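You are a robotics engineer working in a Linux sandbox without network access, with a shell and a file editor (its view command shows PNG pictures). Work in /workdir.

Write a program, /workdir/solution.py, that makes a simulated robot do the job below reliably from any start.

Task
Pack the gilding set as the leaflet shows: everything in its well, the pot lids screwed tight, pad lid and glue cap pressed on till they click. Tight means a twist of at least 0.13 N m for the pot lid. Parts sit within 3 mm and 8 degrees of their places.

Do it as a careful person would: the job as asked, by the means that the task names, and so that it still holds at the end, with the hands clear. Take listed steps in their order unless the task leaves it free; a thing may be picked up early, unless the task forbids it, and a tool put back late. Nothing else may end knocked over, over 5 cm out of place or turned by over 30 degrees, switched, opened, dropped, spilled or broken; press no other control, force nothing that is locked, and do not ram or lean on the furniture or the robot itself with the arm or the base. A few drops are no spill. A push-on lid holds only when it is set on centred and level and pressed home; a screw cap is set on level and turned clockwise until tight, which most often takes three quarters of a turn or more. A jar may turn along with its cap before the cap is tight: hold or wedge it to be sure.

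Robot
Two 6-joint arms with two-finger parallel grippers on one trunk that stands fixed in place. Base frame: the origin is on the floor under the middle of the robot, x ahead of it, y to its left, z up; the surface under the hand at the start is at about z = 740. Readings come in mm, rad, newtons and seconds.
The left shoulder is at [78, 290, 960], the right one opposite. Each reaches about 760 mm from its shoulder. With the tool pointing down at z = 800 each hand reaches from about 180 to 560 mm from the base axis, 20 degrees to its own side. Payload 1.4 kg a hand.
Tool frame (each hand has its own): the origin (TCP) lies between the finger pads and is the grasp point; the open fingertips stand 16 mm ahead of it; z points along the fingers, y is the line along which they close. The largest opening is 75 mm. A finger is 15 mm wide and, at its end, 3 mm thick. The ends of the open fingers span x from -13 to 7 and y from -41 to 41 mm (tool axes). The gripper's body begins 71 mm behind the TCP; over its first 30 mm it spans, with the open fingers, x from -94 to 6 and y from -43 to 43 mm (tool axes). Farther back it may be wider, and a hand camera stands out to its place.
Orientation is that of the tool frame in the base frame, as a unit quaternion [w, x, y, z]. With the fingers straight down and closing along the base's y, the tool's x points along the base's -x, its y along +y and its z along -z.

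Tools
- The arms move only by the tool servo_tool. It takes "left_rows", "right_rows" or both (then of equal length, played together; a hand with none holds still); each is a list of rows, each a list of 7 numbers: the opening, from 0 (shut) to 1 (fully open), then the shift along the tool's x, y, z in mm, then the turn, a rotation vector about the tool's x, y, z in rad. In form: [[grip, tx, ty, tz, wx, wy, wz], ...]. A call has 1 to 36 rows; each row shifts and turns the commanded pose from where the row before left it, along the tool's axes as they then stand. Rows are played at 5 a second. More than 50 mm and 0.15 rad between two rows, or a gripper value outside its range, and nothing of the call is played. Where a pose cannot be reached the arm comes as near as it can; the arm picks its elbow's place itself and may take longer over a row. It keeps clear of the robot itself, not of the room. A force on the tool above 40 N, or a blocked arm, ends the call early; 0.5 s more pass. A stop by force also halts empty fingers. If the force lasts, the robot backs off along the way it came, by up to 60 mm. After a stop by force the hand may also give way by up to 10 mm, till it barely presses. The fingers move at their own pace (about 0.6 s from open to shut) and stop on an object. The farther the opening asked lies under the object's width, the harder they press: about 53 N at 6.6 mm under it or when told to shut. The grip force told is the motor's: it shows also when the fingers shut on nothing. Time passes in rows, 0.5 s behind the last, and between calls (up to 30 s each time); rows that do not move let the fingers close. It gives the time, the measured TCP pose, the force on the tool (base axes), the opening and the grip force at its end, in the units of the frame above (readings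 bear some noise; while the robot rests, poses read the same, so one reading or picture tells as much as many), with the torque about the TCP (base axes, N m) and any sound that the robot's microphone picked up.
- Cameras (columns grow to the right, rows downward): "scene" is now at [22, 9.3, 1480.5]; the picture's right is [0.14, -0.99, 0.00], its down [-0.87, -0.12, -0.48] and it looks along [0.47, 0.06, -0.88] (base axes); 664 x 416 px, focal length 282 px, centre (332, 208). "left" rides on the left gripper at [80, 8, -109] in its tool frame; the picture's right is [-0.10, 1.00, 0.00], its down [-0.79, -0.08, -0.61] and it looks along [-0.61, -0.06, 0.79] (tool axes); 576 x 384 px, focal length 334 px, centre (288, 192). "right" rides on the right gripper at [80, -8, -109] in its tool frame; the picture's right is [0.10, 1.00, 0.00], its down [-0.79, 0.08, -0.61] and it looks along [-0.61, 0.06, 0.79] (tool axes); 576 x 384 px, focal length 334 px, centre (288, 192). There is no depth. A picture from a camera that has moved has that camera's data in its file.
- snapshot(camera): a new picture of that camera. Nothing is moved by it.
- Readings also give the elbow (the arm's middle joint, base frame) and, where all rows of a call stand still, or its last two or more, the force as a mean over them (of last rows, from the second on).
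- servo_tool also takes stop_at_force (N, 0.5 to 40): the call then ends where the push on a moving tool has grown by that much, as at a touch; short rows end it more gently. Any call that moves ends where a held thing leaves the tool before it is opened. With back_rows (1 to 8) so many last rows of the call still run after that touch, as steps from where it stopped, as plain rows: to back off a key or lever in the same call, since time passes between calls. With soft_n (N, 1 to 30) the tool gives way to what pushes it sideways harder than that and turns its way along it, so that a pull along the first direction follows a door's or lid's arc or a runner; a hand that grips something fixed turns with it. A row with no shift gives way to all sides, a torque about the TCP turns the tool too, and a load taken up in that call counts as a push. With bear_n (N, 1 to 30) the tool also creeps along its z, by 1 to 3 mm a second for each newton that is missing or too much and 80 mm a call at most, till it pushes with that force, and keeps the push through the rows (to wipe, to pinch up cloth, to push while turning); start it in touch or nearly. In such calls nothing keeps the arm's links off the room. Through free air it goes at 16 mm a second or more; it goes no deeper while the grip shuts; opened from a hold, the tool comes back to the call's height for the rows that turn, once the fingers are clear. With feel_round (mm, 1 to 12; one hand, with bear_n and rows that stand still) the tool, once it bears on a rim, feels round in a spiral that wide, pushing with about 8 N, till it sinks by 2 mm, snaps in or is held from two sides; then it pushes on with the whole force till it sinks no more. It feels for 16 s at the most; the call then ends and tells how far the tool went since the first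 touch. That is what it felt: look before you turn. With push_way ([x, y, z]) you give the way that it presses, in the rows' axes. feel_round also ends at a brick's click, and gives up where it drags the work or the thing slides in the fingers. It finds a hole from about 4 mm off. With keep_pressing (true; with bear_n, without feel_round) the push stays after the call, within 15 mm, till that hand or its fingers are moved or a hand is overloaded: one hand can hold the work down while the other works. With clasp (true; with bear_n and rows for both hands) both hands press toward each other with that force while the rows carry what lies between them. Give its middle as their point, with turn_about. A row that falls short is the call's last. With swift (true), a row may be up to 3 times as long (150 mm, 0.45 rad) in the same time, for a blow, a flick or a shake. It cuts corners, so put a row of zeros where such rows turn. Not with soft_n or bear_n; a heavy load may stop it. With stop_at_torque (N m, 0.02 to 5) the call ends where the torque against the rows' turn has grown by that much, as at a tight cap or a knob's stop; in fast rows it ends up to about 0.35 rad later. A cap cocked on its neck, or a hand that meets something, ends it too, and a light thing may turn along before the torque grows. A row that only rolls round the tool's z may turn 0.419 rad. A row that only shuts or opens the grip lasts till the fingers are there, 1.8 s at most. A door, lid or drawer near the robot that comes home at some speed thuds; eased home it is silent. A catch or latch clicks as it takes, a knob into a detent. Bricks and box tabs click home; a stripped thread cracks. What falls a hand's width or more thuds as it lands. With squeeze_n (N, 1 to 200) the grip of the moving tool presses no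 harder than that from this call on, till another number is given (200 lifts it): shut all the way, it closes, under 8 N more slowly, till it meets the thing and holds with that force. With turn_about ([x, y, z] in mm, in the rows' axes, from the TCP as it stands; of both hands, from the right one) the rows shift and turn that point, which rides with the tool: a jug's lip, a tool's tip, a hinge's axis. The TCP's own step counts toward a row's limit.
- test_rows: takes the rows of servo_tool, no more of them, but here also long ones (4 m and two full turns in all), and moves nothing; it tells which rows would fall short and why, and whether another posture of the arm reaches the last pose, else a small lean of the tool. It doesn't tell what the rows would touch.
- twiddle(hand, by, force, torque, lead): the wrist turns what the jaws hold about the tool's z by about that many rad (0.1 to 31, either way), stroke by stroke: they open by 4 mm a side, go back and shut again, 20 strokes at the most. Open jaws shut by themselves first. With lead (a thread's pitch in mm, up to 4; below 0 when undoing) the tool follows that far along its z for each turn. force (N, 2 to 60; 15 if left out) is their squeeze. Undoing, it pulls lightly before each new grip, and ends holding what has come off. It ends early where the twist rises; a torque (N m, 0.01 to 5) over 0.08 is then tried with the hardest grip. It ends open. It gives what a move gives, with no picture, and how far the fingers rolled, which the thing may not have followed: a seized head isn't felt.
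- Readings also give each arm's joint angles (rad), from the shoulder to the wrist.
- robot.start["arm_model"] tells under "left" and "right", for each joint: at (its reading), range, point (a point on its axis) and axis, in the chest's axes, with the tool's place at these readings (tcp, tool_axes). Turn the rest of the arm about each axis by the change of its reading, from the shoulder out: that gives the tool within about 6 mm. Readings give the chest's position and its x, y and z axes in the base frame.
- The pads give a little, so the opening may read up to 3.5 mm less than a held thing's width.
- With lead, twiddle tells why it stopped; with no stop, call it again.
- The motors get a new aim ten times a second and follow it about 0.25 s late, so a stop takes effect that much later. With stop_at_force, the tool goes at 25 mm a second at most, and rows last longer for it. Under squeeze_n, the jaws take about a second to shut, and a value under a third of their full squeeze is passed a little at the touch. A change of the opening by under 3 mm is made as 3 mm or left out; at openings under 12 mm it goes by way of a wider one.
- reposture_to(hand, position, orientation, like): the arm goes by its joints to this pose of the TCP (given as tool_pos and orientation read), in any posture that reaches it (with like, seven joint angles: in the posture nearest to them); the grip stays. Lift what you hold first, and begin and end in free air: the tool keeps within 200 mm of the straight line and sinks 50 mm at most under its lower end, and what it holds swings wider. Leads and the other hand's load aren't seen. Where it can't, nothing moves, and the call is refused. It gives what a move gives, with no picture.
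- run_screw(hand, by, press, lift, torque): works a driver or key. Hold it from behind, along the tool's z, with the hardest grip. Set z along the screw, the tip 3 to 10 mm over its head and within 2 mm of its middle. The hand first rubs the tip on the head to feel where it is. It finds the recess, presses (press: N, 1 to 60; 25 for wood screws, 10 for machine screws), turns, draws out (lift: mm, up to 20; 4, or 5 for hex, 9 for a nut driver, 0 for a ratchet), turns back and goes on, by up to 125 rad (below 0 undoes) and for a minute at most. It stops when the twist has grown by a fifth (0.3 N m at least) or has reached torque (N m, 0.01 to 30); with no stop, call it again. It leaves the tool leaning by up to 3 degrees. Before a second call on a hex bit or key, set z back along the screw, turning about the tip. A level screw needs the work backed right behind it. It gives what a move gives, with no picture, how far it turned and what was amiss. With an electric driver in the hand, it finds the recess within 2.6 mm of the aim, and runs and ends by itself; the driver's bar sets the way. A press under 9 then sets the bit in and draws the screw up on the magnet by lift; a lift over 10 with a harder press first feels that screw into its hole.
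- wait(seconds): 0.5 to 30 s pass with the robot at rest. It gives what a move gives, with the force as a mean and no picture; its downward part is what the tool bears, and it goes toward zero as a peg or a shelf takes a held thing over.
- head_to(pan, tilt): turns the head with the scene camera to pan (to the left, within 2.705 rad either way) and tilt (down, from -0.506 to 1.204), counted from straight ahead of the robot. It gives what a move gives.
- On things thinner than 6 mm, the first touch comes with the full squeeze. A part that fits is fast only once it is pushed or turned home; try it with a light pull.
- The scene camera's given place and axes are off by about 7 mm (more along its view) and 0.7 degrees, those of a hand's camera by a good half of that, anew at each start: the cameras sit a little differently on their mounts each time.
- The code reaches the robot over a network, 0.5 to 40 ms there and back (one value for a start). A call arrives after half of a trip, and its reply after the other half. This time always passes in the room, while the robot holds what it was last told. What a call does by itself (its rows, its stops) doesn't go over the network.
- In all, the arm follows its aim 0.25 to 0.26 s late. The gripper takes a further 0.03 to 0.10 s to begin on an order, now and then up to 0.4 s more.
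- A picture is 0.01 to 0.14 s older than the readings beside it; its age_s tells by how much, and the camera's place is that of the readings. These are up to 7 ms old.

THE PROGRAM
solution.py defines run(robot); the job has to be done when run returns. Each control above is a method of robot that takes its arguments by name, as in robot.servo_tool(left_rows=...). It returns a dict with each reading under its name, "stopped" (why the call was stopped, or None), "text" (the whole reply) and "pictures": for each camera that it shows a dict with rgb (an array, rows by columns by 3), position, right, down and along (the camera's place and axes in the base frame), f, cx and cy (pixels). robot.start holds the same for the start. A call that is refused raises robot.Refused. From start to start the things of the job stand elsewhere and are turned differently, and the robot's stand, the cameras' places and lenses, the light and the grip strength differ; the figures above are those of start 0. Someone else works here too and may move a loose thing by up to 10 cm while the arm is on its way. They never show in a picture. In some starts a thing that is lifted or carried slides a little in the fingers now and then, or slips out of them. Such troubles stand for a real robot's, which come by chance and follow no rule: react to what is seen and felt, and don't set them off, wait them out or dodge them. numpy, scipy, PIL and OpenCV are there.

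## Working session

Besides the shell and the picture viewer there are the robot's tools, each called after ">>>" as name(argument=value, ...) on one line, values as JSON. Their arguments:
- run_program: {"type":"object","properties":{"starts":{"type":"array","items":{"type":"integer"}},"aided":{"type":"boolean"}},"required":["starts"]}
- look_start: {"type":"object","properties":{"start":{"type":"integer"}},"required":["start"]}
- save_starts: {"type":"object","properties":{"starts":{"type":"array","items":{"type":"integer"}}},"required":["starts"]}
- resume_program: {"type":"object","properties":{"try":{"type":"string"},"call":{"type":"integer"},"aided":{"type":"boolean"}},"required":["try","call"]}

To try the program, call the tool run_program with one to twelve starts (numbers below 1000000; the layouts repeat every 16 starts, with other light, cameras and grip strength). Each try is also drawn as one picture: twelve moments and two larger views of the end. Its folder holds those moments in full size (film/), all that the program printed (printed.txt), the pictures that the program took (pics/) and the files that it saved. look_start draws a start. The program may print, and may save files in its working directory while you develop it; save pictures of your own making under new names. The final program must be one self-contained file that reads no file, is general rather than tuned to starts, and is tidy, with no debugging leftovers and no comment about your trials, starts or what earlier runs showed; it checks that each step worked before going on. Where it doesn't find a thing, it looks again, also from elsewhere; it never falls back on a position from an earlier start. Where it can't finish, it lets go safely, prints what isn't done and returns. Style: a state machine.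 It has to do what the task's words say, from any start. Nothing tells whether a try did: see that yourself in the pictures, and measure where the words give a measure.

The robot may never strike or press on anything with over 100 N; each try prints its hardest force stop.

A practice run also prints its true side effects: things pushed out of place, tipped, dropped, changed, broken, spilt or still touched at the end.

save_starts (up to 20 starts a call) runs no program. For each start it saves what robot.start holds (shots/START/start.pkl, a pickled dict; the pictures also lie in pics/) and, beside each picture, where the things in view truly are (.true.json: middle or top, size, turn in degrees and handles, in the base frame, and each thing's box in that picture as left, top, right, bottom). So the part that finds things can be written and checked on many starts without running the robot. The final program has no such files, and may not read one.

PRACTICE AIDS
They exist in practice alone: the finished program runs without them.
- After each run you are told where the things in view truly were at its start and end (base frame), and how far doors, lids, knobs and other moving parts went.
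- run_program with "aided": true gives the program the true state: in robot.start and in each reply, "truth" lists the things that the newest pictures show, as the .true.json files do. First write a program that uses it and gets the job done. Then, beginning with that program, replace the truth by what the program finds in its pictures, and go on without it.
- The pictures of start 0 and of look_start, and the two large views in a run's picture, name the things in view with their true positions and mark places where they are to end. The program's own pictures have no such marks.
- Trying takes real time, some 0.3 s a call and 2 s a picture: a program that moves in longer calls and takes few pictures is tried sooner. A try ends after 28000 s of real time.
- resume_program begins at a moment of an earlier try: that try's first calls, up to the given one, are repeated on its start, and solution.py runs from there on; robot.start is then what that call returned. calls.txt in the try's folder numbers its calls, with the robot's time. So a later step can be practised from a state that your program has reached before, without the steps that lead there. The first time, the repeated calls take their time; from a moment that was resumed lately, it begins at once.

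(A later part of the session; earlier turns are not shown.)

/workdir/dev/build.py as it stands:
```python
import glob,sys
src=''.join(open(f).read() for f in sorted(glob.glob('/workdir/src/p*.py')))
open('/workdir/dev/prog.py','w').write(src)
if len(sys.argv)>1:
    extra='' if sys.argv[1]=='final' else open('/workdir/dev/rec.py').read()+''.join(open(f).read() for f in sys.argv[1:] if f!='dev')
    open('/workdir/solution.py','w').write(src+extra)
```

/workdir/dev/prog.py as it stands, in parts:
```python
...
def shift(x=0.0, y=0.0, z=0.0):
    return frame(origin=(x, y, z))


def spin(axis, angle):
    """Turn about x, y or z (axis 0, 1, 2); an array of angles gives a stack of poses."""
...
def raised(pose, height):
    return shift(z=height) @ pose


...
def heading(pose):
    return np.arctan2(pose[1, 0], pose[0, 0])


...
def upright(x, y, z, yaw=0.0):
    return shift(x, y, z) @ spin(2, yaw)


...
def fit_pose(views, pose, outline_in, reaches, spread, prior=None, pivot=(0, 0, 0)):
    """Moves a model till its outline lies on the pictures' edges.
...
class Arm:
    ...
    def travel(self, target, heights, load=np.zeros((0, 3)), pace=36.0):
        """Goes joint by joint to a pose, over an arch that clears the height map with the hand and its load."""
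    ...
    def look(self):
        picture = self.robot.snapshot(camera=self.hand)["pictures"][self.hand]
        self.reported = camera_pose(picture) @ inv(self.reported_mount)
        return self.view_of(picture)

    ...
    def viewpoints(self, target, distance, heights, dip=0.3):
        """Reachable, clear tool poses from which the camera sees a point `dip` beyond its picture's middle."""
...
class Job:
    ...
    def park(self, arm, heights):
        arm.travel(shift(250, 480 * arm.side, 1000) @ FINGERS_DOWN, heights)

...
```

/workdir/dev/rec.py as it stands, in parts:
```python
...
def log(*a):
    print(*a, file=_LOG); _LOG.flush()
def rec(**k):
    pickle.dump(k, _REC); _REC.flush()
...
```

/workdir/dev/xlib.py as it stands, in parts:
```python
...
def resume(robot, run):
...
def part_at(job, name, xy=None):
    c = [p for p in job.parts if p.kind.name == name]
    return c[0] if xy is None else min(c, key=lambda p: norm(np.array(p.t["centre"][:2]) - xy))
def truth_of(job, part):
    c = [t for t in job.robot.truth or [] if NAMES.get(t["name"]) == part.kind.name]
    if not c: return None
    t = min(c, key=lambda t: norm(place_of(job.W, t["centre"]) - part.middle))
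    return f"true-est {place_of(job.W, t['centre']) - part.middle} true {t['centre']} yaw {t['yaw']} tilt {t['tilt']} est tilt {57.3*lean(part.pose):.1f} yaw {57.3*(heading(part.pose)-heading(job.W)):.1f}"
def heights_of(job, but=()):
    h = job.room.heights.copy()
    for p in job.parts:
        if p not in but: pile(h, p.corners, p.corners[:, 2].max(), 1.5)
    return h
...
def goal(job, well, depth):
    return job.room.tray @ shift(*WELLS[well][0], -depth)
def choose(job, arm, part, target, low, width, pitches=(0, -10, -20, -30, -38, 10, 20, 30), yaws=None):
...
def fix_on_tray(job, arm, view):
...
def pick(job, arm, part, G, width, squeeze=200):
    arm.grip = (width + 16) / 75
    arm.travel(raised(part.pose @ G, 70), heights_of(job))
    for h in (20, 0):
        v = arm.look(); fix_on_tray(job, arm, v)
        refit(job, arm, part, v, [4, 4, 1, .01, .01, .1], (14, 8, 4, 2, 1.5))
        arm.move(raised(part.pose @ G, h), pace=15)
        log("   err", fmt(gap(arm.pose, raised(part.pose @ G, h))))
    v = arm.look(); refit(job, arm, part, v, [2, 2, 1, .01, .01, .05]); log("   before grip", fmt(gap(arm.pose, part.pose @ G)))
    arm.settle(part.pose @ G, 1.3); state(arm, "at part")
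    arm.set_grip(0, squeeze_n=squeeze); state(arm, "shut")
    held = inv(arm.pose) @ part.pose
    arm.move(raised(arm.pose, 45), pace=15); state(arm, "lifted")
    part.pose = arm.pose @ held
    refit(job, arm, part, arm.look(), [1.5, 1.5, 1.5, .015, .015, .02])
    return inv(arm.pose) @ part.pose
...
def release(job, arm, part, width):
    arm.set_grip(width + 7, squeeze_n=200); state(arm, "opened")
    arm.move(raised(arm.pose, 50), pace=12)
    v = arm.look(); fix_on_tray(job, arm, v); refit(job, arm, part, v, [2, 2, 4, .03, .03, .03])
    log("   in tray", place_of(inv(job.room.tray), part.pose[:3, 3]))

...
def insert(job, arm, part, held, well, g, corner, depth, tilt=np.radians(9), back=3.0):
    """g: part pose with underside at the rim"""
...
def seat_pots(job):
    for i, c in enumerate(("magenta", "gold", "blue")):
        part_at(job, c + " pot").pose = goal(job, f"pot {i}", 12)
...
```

>>> resume_program(try="014_start0", call=276, aided=true)

```text
start 0: the program ran to its end; ended at 438 s after 50 calls; force stops 0; side effects: none; picture: runs/015_start0/film.png
truly, at the start (base frame, mm): magenta flake pot middle [598.0, 124.0, 766.0], turned -96.0 degrees; gold flake pot middle [398.0, 407.0, 766.0], turned 132.0 degrees; blue flake pot middle [422.0, 301.0, 766.0], turned -143.0 degrees; green flake pot middle [308.0, 442.0, 760.0], turned 102.0 degrees; set sponge middle [547.0, -198.0, 763.0], turned -128.0 degrees; set sponge middle [326.0, -236.0, 763.0], turned 66.0 degrees; felt glue pad middle [280.0, -93.0, 757.0], turned -145.0 degrees; new star stamp middle [402.0, -303.0, 772.0], turned 57.0 degrees; new heart stamp middle [474.0, -274.0, 772.0], turned -1.0 degrees; tacky glue dropper middle [320.0, -342.0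, 770.0], turned -133.0 degrees; stubby dusting brush middle [362.0, -62.0, 782.0], turned -108.0 degrees; pot lid middle [332.0, 350.0, 756.0], turned -90.0 degrees; pot lid middle [356.0, 74.0, 756.0], turned 113.0 degrees; pot lid middle [357.0, 261.0, 756.0], turned -108.0 degrees; pot lid middle [507.0, 480.0, 745.0], turned -99.0 degrees; glue pad lid middle [447.0, -230.0, 757.0], turned -90.0 degrees
truly, at the end (base frame, mm): magenta flake pot middle [522.0, 152.0, 771.0], turned -90.0 degrees; gold flake pot middle [521.0, 84.0, 771.0], turned -180.0 degrees; blue flake pot middle [522.0, 17.0, 771.0], turned -90.0 degrees; set sponge middle [547.0, -198.0, 763.0], turned -128.0 degrees; set sponge middle [326.0, -236.0, 763.0], turned 66.0 degrees; felt glue pad middle [279.0, -93.0, 757.0], turned -147.0 degrees; new star stamp middle [402.0, -303.0, 772.0], turned 57.0 degrees; new heart stamp middle [474.0, -274.0, 772.0], turned -1.0 degrees; tacky glue dropper middle [320.0, -342.0, 770.0], turned -133.0 degrees; stubby dusting brush middle [362.0, -62.0, 782.0], turned -108.0 degrees; pot lid middle [332.0, 350.0, 756.0], turned -90.0 degrees; pot lid middle [356.0, 74.0, 756.0], turned 113.0 degrees; pot lid middle [521.0, 84.0, 782.0], turned -162.0 degrees; glue pad lid middle [447.0, -230.0, 757.0], turned -90.0 degrees; dropper cap middle [443.0, -167.0, 759.0], turned -8.0 degrees; gilding set insert middle [481.0, 50.0, 759.0], turned -90.0 degrees
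```

```bash
cd /workdir; grep -v "^   tray" runs/015_start0/log.txt | cut -c1-220; cat runs/015_start0/printed.txt
```

```text
0.1 [-0.43 -0.39  0.07  0.11 -0.03 -0.4 ] T [0.04 0.06 0.05] 36.0 53.0 [('gold fla', [522.0, 84.0, 771.0], -179.0, 1), ('pot lid', [522.0, 84.0, 782.0], -161.0, 1)]
0.2 [-0.69 -0.77  0.07  0.26 -0.19 -1.84] T [0.07 0.08 0.04] 36.0 53.1 [('gold fla', [521.0, 84.0, 771.0], 180.0, 0), ('pot lid', [521.0, 84.0, 782.0], -163.0, 0)]
0.3 [-0.11 -0.27 -0.17  0.58 -0.35 -4.53] T [0.08 0.08 0.05] 36.0 52.8 [('gold fla', [522.0, 84.0, 771.0], 177.0, 0), ('pot lid', [522.0, 84.0, 782.0], -165.0, 0)]
0.4 [-0.38 -0.92 -0.05  0.57 -0.29 -5.26] T [0.16 0.16 0.39] 36.0 52.6 [('gold fla', [522.0, 84.0, 771.0], 177.0, 0), ('pot lid', [522.0, 84.0, 782.0], -166.0, 0)]
0.5 [-0.31 -0.71  0.01  0.51 -0.28 -5.38] T [0.14 0.13 0.48] 36.0 52.5 [('gold fla', [522.0, 84.0, 771.0], 177.0, 0), ('pot lid', [522.0, 84.0, 782.0], -166.0, 0)]
0.6 [-0.38 -0.96 -0.38  0.39 -0.34 -5.87] T [0.13 0.08 0.54] 36.0 52.7 [('gold fla', [522.0, 84.0, 771.0], 177.0, 0), ('pot lid', [522.0, 84.0, 782.0], -166.0, 0)]
0.8 [-0.45 -1.28 -0.28  0.45 -0.32 -6.93] T [ 0.07 -0.01  0.69] 36.0 52.2 [('gold fla', [522.0, 84.0, 771.0], 177.0, 0), ('pot lid', [522.0, 84.0, 782.0], -166.0, 0)]
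1.0 [ 0.12 -1.41 -0.33  0.56 -0.38 -9.05] T [-0.01  0.03  0.78] 36.0 53.4 [('gold fla', [522.0, 84.0, 771.0], 177.0, 0), ('pot lid', [522.0, 84.0, 782.0], -166.0, 0)]
1.3 [  0.79  -1.98   0.05   0.5   -0.59 -13.94] T [0.03 0.04 0.88] 36.3 53.2 [('gold fla', [522.0, 84.0, 771.0], 177.0, 0), ('pot lid', [522.0, 84.0, 782.0], -166.0, 0)]
1.6 [  3.87  -2.96   0.26   0.95  -1.18 -24.36] T [0.04 0.05 0.57] 36.0 53.1 [('gold fla', [522.0, 84.0, 771.0], 177.0, 0), ('pot lid', [522.0, 84.0, 782.0], -166.0, 0)]
  [45 433.5] servo_tool {} STOP: stopped in row 6 (left hand): the held thing left the tool; the commanded pose is now the measured one | stopped in row 6 (left hand): the held thing left the tool; the commanded pose is 
2.0 [ 19.47 -12.14   7.6    1.69  -4.92 -43.37] T [-0.01 -0.09  0.01] 0.0 38.8 [('gold fla', [521.0, 84.0, 771.0], -180.0, 0), ('pot lid', [521.0, 84.0, 782.0], -162.0, 0)]
```

```bash
cd /workdir; cat >> dev/xlib.py <<'E'
def identify(job, arm, part):
    k = part.kind; t = part.t; c = part.middle
    P = arm.viewpoints(c, 200, heights_of(job), .25); down = -(P @ arm.mount)[:, 2, 2]
    arm.grip = 1; arm.travel(P[np.argmax(down - abs(P[:, 2, 1]))], heights_of(job)); v = arm.look(); fix_on_tray(job, arm, v)
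    y = heading(part.pose)
    if t["tilt"] < 3: H = [upright(*c, y + i * np.pi / 2) for i in range(4)]
    elif t["tilt"] > 60: H = [upright(*c, a) @ spin(1, np.pi / 2) for a in np.arange(0, 6.28, .2618)]
    else: H = [upright(*c, a) @ spin(1, np.radians(t["tilt"])) @ spin(2, y - a) for a in np.arange(4) * np.pi / 2]
    s = .01 if t["tilt"] < 3 else .1
    f = max((fit_pose([v], h @ shift(*-k.middle), k.outline, (8, 4, 2, 1.5), [3, 3, 1, s, s, .1], pivot=k.middle) for h in H), key=lambda f: f.count)
    part.pose = f.pose; log("identify", k.name, v.n, round(f.share, 2), truth_of(job, part)); rec(kind="fit", n=v.n, name=k.name, pose=f.pose, cam=v.pose)
E
cat > dev/x_e6.py <<'E'
def run(robot):
    robot, job = resume(robot, "009_start0"); seat_pots(job)
    job.park(job.arms["left"], heights_of(job))
    arm = job.arms["right"]
    for name, xy, well, low, width, sq, depth in (("pad", None, "pad", 5, 35, 25, 8), ("sponge", (547, -198), "sponge 1", 15, 17, 12, 15), ("star", None, "star", 26, 24, 40, 15), ("heart", None, "heart", 26, 24, 40, 15), ("brush", None, "brush", 24, 26, 40, 15), ("dropper", None, "dropper", 22, 24, 30, 15)):
      try:
        part = part_at(job, name, xy); identify(job, arm, part)
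        g0 = goal(job, well, depth) @ spin(2, np.pi / 2 if name == "sponge" else 0)
        G, g = choose(job, arm, part, g0, low, width, yaws=np.arange(4) * np.pi / 2 if name in ("star", "heart") else None)
        held = pick(job, arm, part, G, width, sq)
        held = insert(job, arm, part, held, well, raised(g, depth), (1, 1), depth)
        release(job, arm, part, width)
      except Exception as e: log("FAILED", name, repr(e))
    pickle.dump([(p.kind.name, p.pose) for p in job.parts], open("parts.pkl", "wb"))
E
sed -i 's/    arm.set_grip(0, squeeze_n=squeeze); state(arm, "shut")/    arm.set_grip(0, squeeze_n=squeeze); arm.set_grip(0); state(arm, "shut")/; s/\[4, 4, 1, .01, .01, .1\]/[4, 4, 1, .02, .02, .1]/' dev/xlib.py
python dev/build.py dev/xlib.py dev/x_e6.py
```

```text
(no output)
```

>>> resume_program(try="012_start0", call=172, aided=true)

```text
start 0: the program ran to its end; ended at 486 s after 155 calls; force stops 1, the hardest at 51 N; side effects: none; picture: runs/016_start0/film.png
truly, at the start (base frame, mm): magenta flake pot middle [598.0, 124.0, 766.0], turned -96.0 degrees; gold flake pot middle [398.0, 407.0, 766.0], turned 132.0 degrees; blue flake pot middle [422.0, 301.0, 766.0], turned -143.0 degrees; green flake pot middle [308.0, 442.0, 760.0], turned 102.0 degrees; set sponge middle [547.0, -198.0, 763.0], turned -128.0 degrees; set sponge middle [326.0, -236.0, 763.0], turned 66.0 degrees; felt glue pad middle [280.0, -93.0, 757.0], turned -145.0 degrees; new star stamp middle [402.0, -303.0, 772.0], turned 57.0 degrees; new heart stamp middle [474.0, -274.0, 772.0], turned -1.0 degrees; tacky glue dropper middle [320.0, -342.0, 770.0], turned -133.0 degrees; stubby dusting brush middle [362.0, -62.0, 782.0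], turned -108.0 degrees; pot lid middle [332.0, 350.0, 756.0], turned -90.0 degrees; pot lid middle [356.0, 74.0, 756.0], turned 113.0 degrees; pot lid middle [357.0, 261.0, 756.0], turned -108.0 degrees; pot lid middle [507.0, 480.0, 745.0], turned -99.0 degrees; glue pad lid middle [447.0, -230.0, 757.0], turned -90.0 degrees
truly, at the end (base frame, mm): magenta flake pot middle [525.0, -219.0, 776.0], turned -97.0 degrees; gold flake pot middle [514.0, -286.0, 771.0], turned 173.0 degrees; blue flake pot middle [505.0, -354.0, 771.0], turned -97.0 degrees; green flake pot middle [307.0, 447.0, 755.0], turned 103.0 degrees; set sponge middle [499.0, -571.0, 759.0], turned 151.0 degrees; set sponge middle [280.0, -578.0, 763.0], turned 59.0 degrees; new star stamp middle [347.0, -654.0, 772.0], turned 50.0 degrees; new heart stamp middle [422.0, -634.0, 772.0], turned -9.0 degrees; tacky glue dropper middle [271.0, -674.0, 770.0], turned -120.0 degrees; stubby dusting brush middle [314.0, -427.0, 765.0], turned 126.0 degrees; pot lid middle [359.0, 3.0, 756.0], turned -97.0 degrees; pot lid middle [348.0, -274.0, 756.0], turned 106.0 degrees; pot lid middle [373.0, -89.0, 756.0], turned -115.0 degrees; pot lid middle [507.0, 480.0, 745.0], turned -99.0 degrees; glue pad lid middle [401.0, -587.0, 757.0], turned -97.0 degrees; dropper cap middle [405.0, -524.0, 759.0], turned -15.0 degrees
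```

```bash
cd /workdir; grep -E "identify|choose|FAILED|shut|start err|corner|in tray|STOP|SLID|held |before" runs/016_start0/log.txt | sed 's/pose.*\] w/ w/; s/np.float64//g' | cut -c1-170; cat runs/016_start0/printed.txt
```

```text
  [5 247.3] servo_tool {} STOP: None | right hand out of reach, approached as far as the arm can: row 22 (row 22: the arm would meet the robot's body; short by 20.0 mm an
identify pad 6 0.7 true-est [1.46 0.51 1.14] true [280.0, -93.0, 757.0] yaw -146.0 tilt 19 est tilt 16.8 yaw -143.8
choose pad ((2.3), (-38.0), (270.0))
   before grip [ 7.08 -5.81 -4.27 -0.02 -0.57 -0.96]
   shut [17]  w 34.0 gf 26.4
   held pad 21 0.58 65 moved [ 0.12  0.01 -0.14 -0.06  0.27 -0.05] true-est [ 0.11  1.12 -1.35] true [570.0, -72.0, 826.0] yaw 60.0 tilt 2 est tilt 1.8 yaw 62.5
   held pad 23 0.67 76 moved [-0.07  0.09 -0.03 -0.03 -0.04 -0.23] true-est [ 0.69 -1.29 -1.01] true [463.0, 98.0, 817.0] yaw 85.0 tilt 10 est tilt 9.7 yaw 87.9
   SLID 0.42
   held pad 25 0.56 67 moved [ 6.51 -0.34 -1.27  0.28 11.88  0.18] true-est [ 6.41 -0.44  3.1 ] true [444.0, 90.0, 781.0] yaw 87.0 tilt 10 est tilt 8.0 yaw 89.5
   start err [-11.89  -2.45  -1.96   0.06  11.25  -1.45]
     corner [ -9.74 -13.54  -2.84  -8.17  -4.95  -0.87]
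     corner [-14.59  -3.05  -0.85  -6.68  -4.99  -0.11]
     corner [-13.75  -1.07  -0.59  -1.02  -0.35   0.37]
     corner [-14.02  -1.77  -1.32  -0.81  -0.19   0.54]
   SLID 0.56
   held pad 30 0.7 82 moved [-5.05  0.33  5.61  0.23  4.1  -0.28] true-est [-1.88 -0.52  3.18] true [438.0, 95.0, 781.0] yaw 88.0 tilt 12 est tilt 3.8 yaw 90.9
   in tray [-45.41 -42.74   0.34]
     corner [-16.54  -6.61   3.09  -1.11   3.79   0.47]
   in tray [-45.73 -42.71  -0.56]
identify sponge 36 0.0 true-est [0. 0. 0.] true [547.0, -198.0, 763.0] yaw -128.0 tilt 0 est tilt 0.0 yaw -128.0
choose sponge ((-0.7), (-38.0), (180.0))
   before grip [ -6.89 -12.57 -10.16  -1.17   1.28  -2.14]
   shut [48]  w 0.0 gf 34.9
   SLID 0.14
   held sponge 52 0.19 11 moved [ 2.27 -0.26  0.72  0.01 -0.23 -0.05] true-est [ -44.7  -169.47  -73.12] true [543.0, -202.0, 759.0] yaw 163.0 tilt 90 est tilt 10.8 yaw 1
   SLID 0.02
   held sponge 54 0.1 5 moved [-2.17 -0.13 -2.24  0.14  1.5   0.16] true-est [  78.22 -349.22  -67.35] true [543.0, -202.0, 759.0] yaw 163.0 tilt 90 est tilt 10.4 yaw 178
   SLID 0.0
   held sponge 56 0.04 2 moved [ 2.85 -0.13  1.76 -0.02 -1.52 -0.06] true-est [ 103.55 -337.04  -20.62] true [543.0, -202.0, 759.0] yaw 163.0 tilt 90 est tilt 9.4 yaw -18
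   start err [-7.09 -4.09 -6.88 -0.64 -1.14  0.28]
     corner [-0.59  4.42 -1.84  6.35 -6.91  0.47]
     corner [ -8.91  -5.16 -10.04   4.64  -5.52   0.78]
     corner [ -3.9    2.42 -15.29  -1.82   1.38   1.41]
     corner [ -4.     2.58 -15.91  -1.61   1.31   1.49]
   held sponge 61 0.0 0 moved [ 0. -0.  0.  0. -0.  0.] true-est [ 101.21 -345.03   -5.82] true [543.0, -202.0, 759.0] yaw -74.0 tilt 90 est tilt 2.0 yaw -178.4
   in tray [-92.8  -40.07 -15.67]
     corner [ -3.74   4.05 -14.09  -4.13   2.51   2.96]
  [64 341.0] servo_tool {} STOP: None | right hand out of reach, approached as far as the arm can: row 2 (row 2: the arm is stretched; short by 7.0 mm and 0.035 rad)
   in tray [-91.7  -39.92 -14.62]
identify star 67 0.0 true-est [ -57.59 -351.07    0.  ] true [344.0, -654.0, 772.0] yaw 50.0 tilt 0 est tilt 0.0 yaw 57.0
choose star None
FAILED star TypeError("'NoneType' object is not subscriptable")
  [68 348.4] servo_tool {} STOP: stopped in row 4 (right hand): the force on the tool passed its limit at 51 N (the readings are from after the stop); the commanded pose 
identify heart 69 0.0 true-est [ -51.58 -360.06    0.  ] true [422.0, -634.0, 772.0] yaw -9.0 tilt 0 est tilt 0.0 yaw -1.0
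choose heart ((3.6), (-20.0), (90.0))
  [70 356.2] servo_tool {} STOP: None | stops so far: 1, the hardest at 51 N
  [72 357.6] servo_tool {} STOP: None | stops so far: 1, the hardest at 51 N
  [74 358.8] servo_tool {} STOP: None | stops so far: 1, the hardest at 51 N
   before grip [ 0.25  1.01 -8.85 -0.22  0.37 -0.52]
  [76 359.8] servo_tool {} STOP: None | stops so far: 1, the hardest at 51 N
  [77 360.7] servo_tool {} STOP: None | stops so far: 1, the hardest at 51 N
  [78 361.6] servo_tool {} STOP: None | stops so far: 1, the hardest at 51 N
  [79 362.6] servo_tool {} STOP: None | stops so far: 1, the hardest at 51 N
  [80 364.1] servo_tool {'squeeze_n': 40} STOP: None | stops so far: 1, the hardest at 51 N
  [81 364.8] servo_tool {} STOP: None | stops so far: 1, the hardest at 51 N
   shut [81]  w 0.0 gf 40.4
  [82 366.3] servo_tool {} STOP: None | stops so far: 1, the hardest at 51 N
  [84 369.5] servo_tool {} STOP: None | stops so far: 1, the hardest at 51 N
   held heart 85 0.0 0 moved [-0.  0. -0. -0. -0.  0.] true-est [ -22.36 -639.12  -32.89] true [422.0, -634.0, 772.0] yaw -9.0 tilt 0 est tilt 8.4 yaw -89.8
  [86 370.6] servo_tool {} STOP: None | stops so far: 1, the hardest at 51 N
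   held heart 87 0.0 0 moved [ 0. -0.  0. -0. -0.  0.] true-est [ -26.04 -641.93  -30.64] true [422.0, -634.0, 772.0] yaw -9.0 tilt 0 est tilt 8.6 yaw -90.2
  [88 371.9] servo_tool {} STOP: None | stops so far: 1, the hardest at 51 N
   held heart 89 0.0 0 moved [ 0.  0. -0. -0. -0.  0.] true-est [ -24.83 -642.63  -23.22] true [422.0, -634.0, 772.0] yaw -9.0 tilt 0 est tilt 8.8 yaw -90.6
   start err [ 0.49  1.05  1.87 -0.11 -0.17 -0.29]
  [90 373.4] servo_tool {} STOP: None | stops so far: 1, the hardest at 51 N
     corner [-4.11  0.82 -7.82  6.05  6.73 -0.1 ]
  [91 376.1] servo_tool {} STOP: None | stops so far: 1, the hardest at 51 N
     corner [ 1.34 -7.07 -9.63  5.02  6.18 -0.14]
  [92 378.0] servo_tool {} STOP: None | stops so far: 1, the hardest at 51 N
     corner [ -1.34  -7.66 -23.46  -0.88   0.64  -0.02]
  [93 379.5] servo_tool {} STOP: None | stops so far: 1, the hardest at 51 N
     corner [ -8.22  -6.74 -28.15  -0.88   1.86  -0.06]
   held heart 94 0.0 0 moved [-0.  0.  0.  0. -0. -0.] true-est [ -16.72 -635.13   11.23] true [422.0, -634.0, 772.0] yaw -9.0 tilt 0 est tilt 2.2 yaw -90.1
   in tray [ 49.19 -43.27 -28.22]
  [95 380.6] servo_tool {} STOP: None | stops so far: 1, the hardest at 51 N
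     corner [ -8.61  -7.7  -30.75  -0.88   1.9   -0.08]
  [96 381.5] servo_tool {'squeeze_n': 200} STOP: None | stops so far: 1, the hardest at 51 N
  [97 383.2] servo_tool {} STOP: None | stops so far: 1, the hardest at 51 N
   in tray [ 49.19 -43.27 -28.22]
  [99 387.1] servo_tool {} STOP: None | stops so far: 1, the hardest at 51 N
identify brush 100 0.08 true-est [ -45.4  -367.23  -17.02] true [314.0, -427.0, 765.0] yaw 126.0 tilt 88 est tilt 0.0 yaw 71.4
choose brush ((5.0), (0.0), (0.0))
  [101 408.9] servo_tool {} STOP: None | stops so far: 1, the hardest at 51 N
  [103 410.3] servo_tool {} STOP: None | stops so far: 1, the hardest at 51 N
  [105 411.5] servo_tool {} STOP: None | stops so far: 1, the hardest at 51 N
   before grip [-0.07 -1.14 -0.2   0.37  0.14 -0.42]
  [107 413.3] servo_tool {'squeeze_n': 40} STOP: None | stops so far: 1, the hardest at 51 N
  [108 414.0] servo_tool {} STOP: None | stops so far: 1, the hardest at 51 N
   shut [108]  w 0.0 gf 0.1
  [109 415.5] servo_tool {} STOP: None | stops so far: 1, the hardest at 51 N
  [111 419.9] servo_tool {} STOP: None | stops so far: 1, the hardest at 51 N
   SLID 0.0
   held brush 112 0.0 0 moved [ 1.5  -0.09  0.18 -0.05  0.33 -0.  ] true-est [-132.18 -357.28  -52.59] true [314.0, -427.0, 765.0] yaw 126.0 tilt 88 est tilt 8.6 yaw -59.
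  [113 421.0] servo_tool {} STOP: None | stops so far: 1, the hardest at 51 N
   SLID 0.0
   held brush 114 0.0 0 moved [ 1.81 -0.09  1.27 -0.02 -0.    0.  ] true-est [-133.62 -354.57  -45.84] true [314.0, -427.0, 765.0] yaw 126.0 tilt 88 est tilt 9.0 yaw -60.
  [115 422.1] servo_tool {} STOP: None | stops so far: 1, the hardest at 51 N
   held brush 116 0.0 0 moved [ 0.01  0.    0.   -0.   -0.    0.  ] true-est [-134.27 -355.25  -38.49] true [314.0, -427.0, 765.0] yaw 126.0 tilt 88 est tilt 8.9 yaw -60.
   start err [-0.06  1.17  0.36 -0.01 -0.1  -0.24]
  [117 423.6] servo_tool {} STOP: None | stops so far: 1, the hardest at 51 N
     corner [-2.63 -1.64 -6.09  2.16  8.83 -0.25]
  [118 426.5] servo_tool {} STOP: None | stops so far: 1, the hardest at 51 N
     corner [ 9.74 -5.9  -9.59  1.88  7.27 -0.3 ]
  [119 428.4] servo_tool {} STOP: None | stops so far: 1, the hardest at 51 N
     corner [  4.04  -6.89 -22.97  -0.3    0.41  -0.16]
  [120 429.9] servo_tool {} STOP: None | stops so far: 1, the hardest at 51 N
     corner [ -3.74  -9.16 -27.19  -1.28   1.21   0.02]
   SLID 0.01
   held brush 121 0.01 1 moved [-2.63 -0.09 -0.76 -0.02  0.76  0.  ] true-est [-130.84 -344.56   -8.09] true [314.0, -427.0, 765.0] yaw 126.0 tilt 88 est tilt 1.7 yaw -60
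   in tray [132.85 -37.63 -26.4 ]
  [122 431.0] servo_tool {} STOP: None | stops so far: 1, the hardest at 51 N
     corner [ -2.65 -13.46 -29.22  -0.59   1.84  -0.16]
  [123 431.9] servo_tool {'squeeze_n': 200} STOP: None | stops so far: 1, the hardest at 51 N
  [124 433.7] servo_tool {} STOP: None | stops so far: 1, the hardest at 51 N
   in tray [133.23 -38.78 -26.8 ]
  [126 437.1] servo_tool {} STOP: None | stops so far: 1, the hardest at 51 N
identify dropper 127 0.03 true-est [ -45.06 -333.25    0.05] true [271.0, -674.0, 770.0] yaw -120.0 tilt 0 est tilt 0.0 yaw 137.2
choose dropper ((5.0), (0.0), (119.99999999999999))
  [128 455.9] servo_tool {} STOP: None | stops so far: 1, the hardest at 51 N
  [130 457.3] servo_tool {} STOP: None | stops so far: 1, the hardest at 51 N
  [132 458.5] servo_tool {} STOP: None | stops so far: 1, the hardest at 51 N
   before grip [-1.11 -0.82  0.63  0.08 -0.31  0.08]
  [134 459.4] servo_tool {} STOP: None | stops so far: 1, the hardest at 51 N
  [135 460.4] servo_tool {} STOP: None | stops so far: 1, the hardest at 51 N
  [136 461.3] servo_tool {} STOP: None | stops so far: 1, the hardest at 51 N
  [137 463.4] servo_tool {'squeeze_n': 30} STOP: None | stops so far: 1, the hardest at 51 N
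  [138 464.1] servo_tool {} STOP: None | stops so far: 1, the hardest at 51 N
   shut [138]  w 0.0 gf 31.0
  [139 465.6] servo_tool {} STOP: None | stops so far: 1, the hardest at 51 N
  [141 473.0] servo_tool {} STOP: None | stops so far: 1, the hardest at 51 N
   SLID 0.0
   held dropper 142 0.0 0 moved [ 0.73 -0.    0.37  0.01  0.41  0.  ] true-est [-177.98 -639.98  -43.91] true [271.0, -674.0, 770.0] yaw -120.0 tilt 0 est tilt 10.2 yaw 1
  [143 474.1] servo_tool {} STOP: None | stops so far: 1, the hardest at 51 N
   SLID 0.0
   held dropper 144 0.0 0 moved [ 0.75 -0.08  0.29  0.    0.36 -0.  ] true-est [-175.19 -642.57  -36.66] true [271.0, -674.0, 770.0] yaw -120.0 tilt 0 est tilt 9.8 yaw 15
  [145 475.2] servo_tool {} STOP: None | stops so far: 1, the hardest at 51 N
   SLID 0.0
   held dropper 146 0.0 0 moved [ 1.91 -0.07  0.4   0.03  1.02 -0.  ] true-est [-176.8  -643.48  -32.01] true [271.0, -674.0, 770.0] yaw -120.0 tilt 0 est tilt 9.1 yaw 15
   start err [ 1.23 -0.2   0.49 -0.55 -0.76  0.48]
  [147 476.7] servo_tool {} STOP: None | stops so far: 1, the hardest at 51 N
     corner [-2.6  -0.75 -0.91 -7.3   4.42  0.13]
  [148 479.0] servo_tool {} STOP: None | stops so far: 1, the hardest at 51 N
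     corner [ 4.97 11.89 -2.57 -5.48  3.17  0.49]
  [149 480.9] servo_tool {} STOP: None | stops so far: 1, the hardest at 51 N
     corner [ -1.21   5.54 -19.34   0.72  -0.     0.28]
  [150 482.5] servo_tool {} STOP: None | stops so far: 1, the hardest at 51 N
     corner [ -6.58  -0.92 -22.53  -0.02   1.17  -0.01]
   held dropper 151 0.0 0 moved [-0.04 -0.06  0.    0.   -0.   -0.  ] true-est [-169.96 -641.05   -5.21] true [271.0, -674.0, 770.0] yaw -120.0 tilt 0 est tilt 1.1 yaw 15
   in tray [ 83.22 -40.86 -22.78]
  [152 483.6] servo_tool {} STOP: None | stops so far: 1, the hardest at 51 N
     corner [ -7.01  -0.15 -23.34  -0.02   1.17   0.08]
  [153 484.5] servo_tool {'squeeze_n': 200} STOP: None | stops so far: 1, the hardest at 51 N
  [154 486.2] servo_tool {} STOP: None | stops so far: 1, the hardest at 51 N
   in tray [ 83.29 -41.05 -22.66]
```

```bash
cd /workdir; sed -n 1,22p runs/016_start0/log.txt | cut -c1-420; grep -E "^  \[(64|68) " runs/016_start0/log.txt | cut -c1-520; sed -n '233,243p' runs/016_start0/calls.txt
```

```text
  [5 247.3] servo_tool {} STOP: None | right hand out of reach, approached as far as the arm can: row 22 (row 22: the arm would meet the robot's body; short by 20.0 mm and 0.122 rad)
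   tray 6 False 1.02 50 drift [0. 0. 0. 0. 0. 0.] sd [0.56 0.59 1.25 0.27 0.3  0.15]
identify pad 6 0.7 true-est [1.46 0.51 1.14] true [280.0, -93.0, 757.0] yaw -146.0 tilt 19 est tilt 16.8 yaw -143.8
choose pad (np.float64(2.3), np.float64(-38.0), np.float64(270.0))
   tray 8 True 0.95 485 drift [-0.87  0.15 -0.57  0.01  0.1   0.17] sd [0.23 0.33 0.44 0.05 0.07 0.05]
   fit pad 8 0.8 106 moved [ 0.23  0.53  1.04  2.02 -1.93 -1.78] true-est [ 1.23 -0.03  0.1 ] true [280.0, -93.0, 757.0] yaw -146.0 tilt 19 est tilt 18.5 yaw -145.7
   err [-10.66 -13.98 -15.47  -1.57   1.2    0.18]
   tray 10 True 0.97 120 drift [ 0.88 -0.11 -0.68  0.11  0.11 -0.02] sd [0.5  1.53 1.13 0.16 0.29 0.1 ]
   fit pad 10 0.59 96 moved [-0.17  0.14 -0.53  0.02  0.7   1.92] true-est [ 1.4  -0.17  0.63] true [280.0, -93.0, 757.0] yaw -146.0 tilt 19 est tilt 17.8 yaw -143.9
   err [ 7.93 -4.96 -5.03 -0.41 -0.08 -0.46]
   fit pad 12 0.6 101 moved [ 0.21 -0.46  0.4   0.32 -0.63 -0.55] true-est [1.2  0.3  0.23] true [280.0, -93.0, 757.0] yaw -146.0 tilt 19 est tilt 18.4 yaw -144.4
   before grip [ 7.08 -5.81 -4.27 -0.02 -0.57 -0.96]
   at part [15] pose [290.8  -86.33 767.95] cmd-rep [-71.59  29.11 -27.83  -5.33  -4.53  27.83] F [ 2.5  1.8 -1.6] T [ 0.03 -0.05 -0.01] w 51.2 gf 0.0
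   shut [17] pose [291.47 -86.88 768.08] cmd-rep [-72.19  29.71 -27.93  -5.33  -4.53  27.83] F [-1.4 -0.3 -0.1] T [-0.01 -0.03 -0.01] w 34.0 gf 26.4
   lifted [18] pose [297.   -91.5  807.85] cmd-rep [-74.84  38.18 -24.06  -4.73  -4.36  27.87] F [ 0.2  0.7 -0.8] T [-0.01 -0.05 -0.03] w 34.0 gf 26.5
   fit pad 19 0.73 81 moved [ 0.56 -1.21  0.23 -0.73  0.39  2.12] true-est [ 0.13  1.25 -0.7 ] true [285.0, -98.0, 796.0] yaw -144.0 tilt 19 est tilt 18.0 yaw -142.1
   tray 21 False 1.0 25 drift [0. 0. 0. 0. 0. 0.] sd [0.97 0.73 0.92 0.26 0.33 0.27]
   held pad 21 0.58 65 moved [ 0.12  0.01 -0.14 -0.06  0.27 -0.05] true-est [ 0.11  1.12 -1.35] true [570.0, -72.0, 826.0] yaw 60.0 tilt 2 est tilt 1.8 yaw 62.5
   tray 23 True 0.98 364 drift [ 0.82  0.1   0.21  0.05 -0.08 -0.26] sd [0.08 0.05 0.04 0.02 0.05 0.04]
   held pad 23 0.67 76 moved [-0.07  0.09 -0.03 -0.03 -0.04 -0.23] true-est [ 0.69 -1.29 -1.01] true [463.0, 98.0, 817.0] yaw 85.0 tilt 10 est tilt 9.7 yaw 87.9
   tray 25 True 0.94 395 drift [ 0.6   0.28 -0.82 -0.12 -0.14 -0.12] sd [0.12 0.07 0.04 0.02 0.04 0.06]
   SLID 0.42
  [64 341.0] servo_tool {} STOP: None | right hand out of reach, approached as far as the arm can: row 2 (row 2: the arm is stretched; short by 7.0 mm and 0.035 rad)
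  [68 348.4] servo_tool {} STOP: stopped in row 4 (right hand): the force on the tool passed its limit at 51 N (the readings are from after the stop); the commanded pose is now the measured one | stops so far: 1, the hardest at 51 N / stopped in row 4 (right hand): the force on the tool passed its limit at 51 N (the readings are from after the stop); the commanded pose is now the measured one
233 332.7 s snapshot
234 334.5 s servo_tool
235 340.1 s servo_tool
236 341.0 s servo_tool
237 341.0 s snapshot
238 346.8 s servo_tool
239 346.8 s snapshot
240 348.4 s servo_tool
241 348.5 s snapshot
242 356.2 s servo_tool
243 356.2 s snapshot
```

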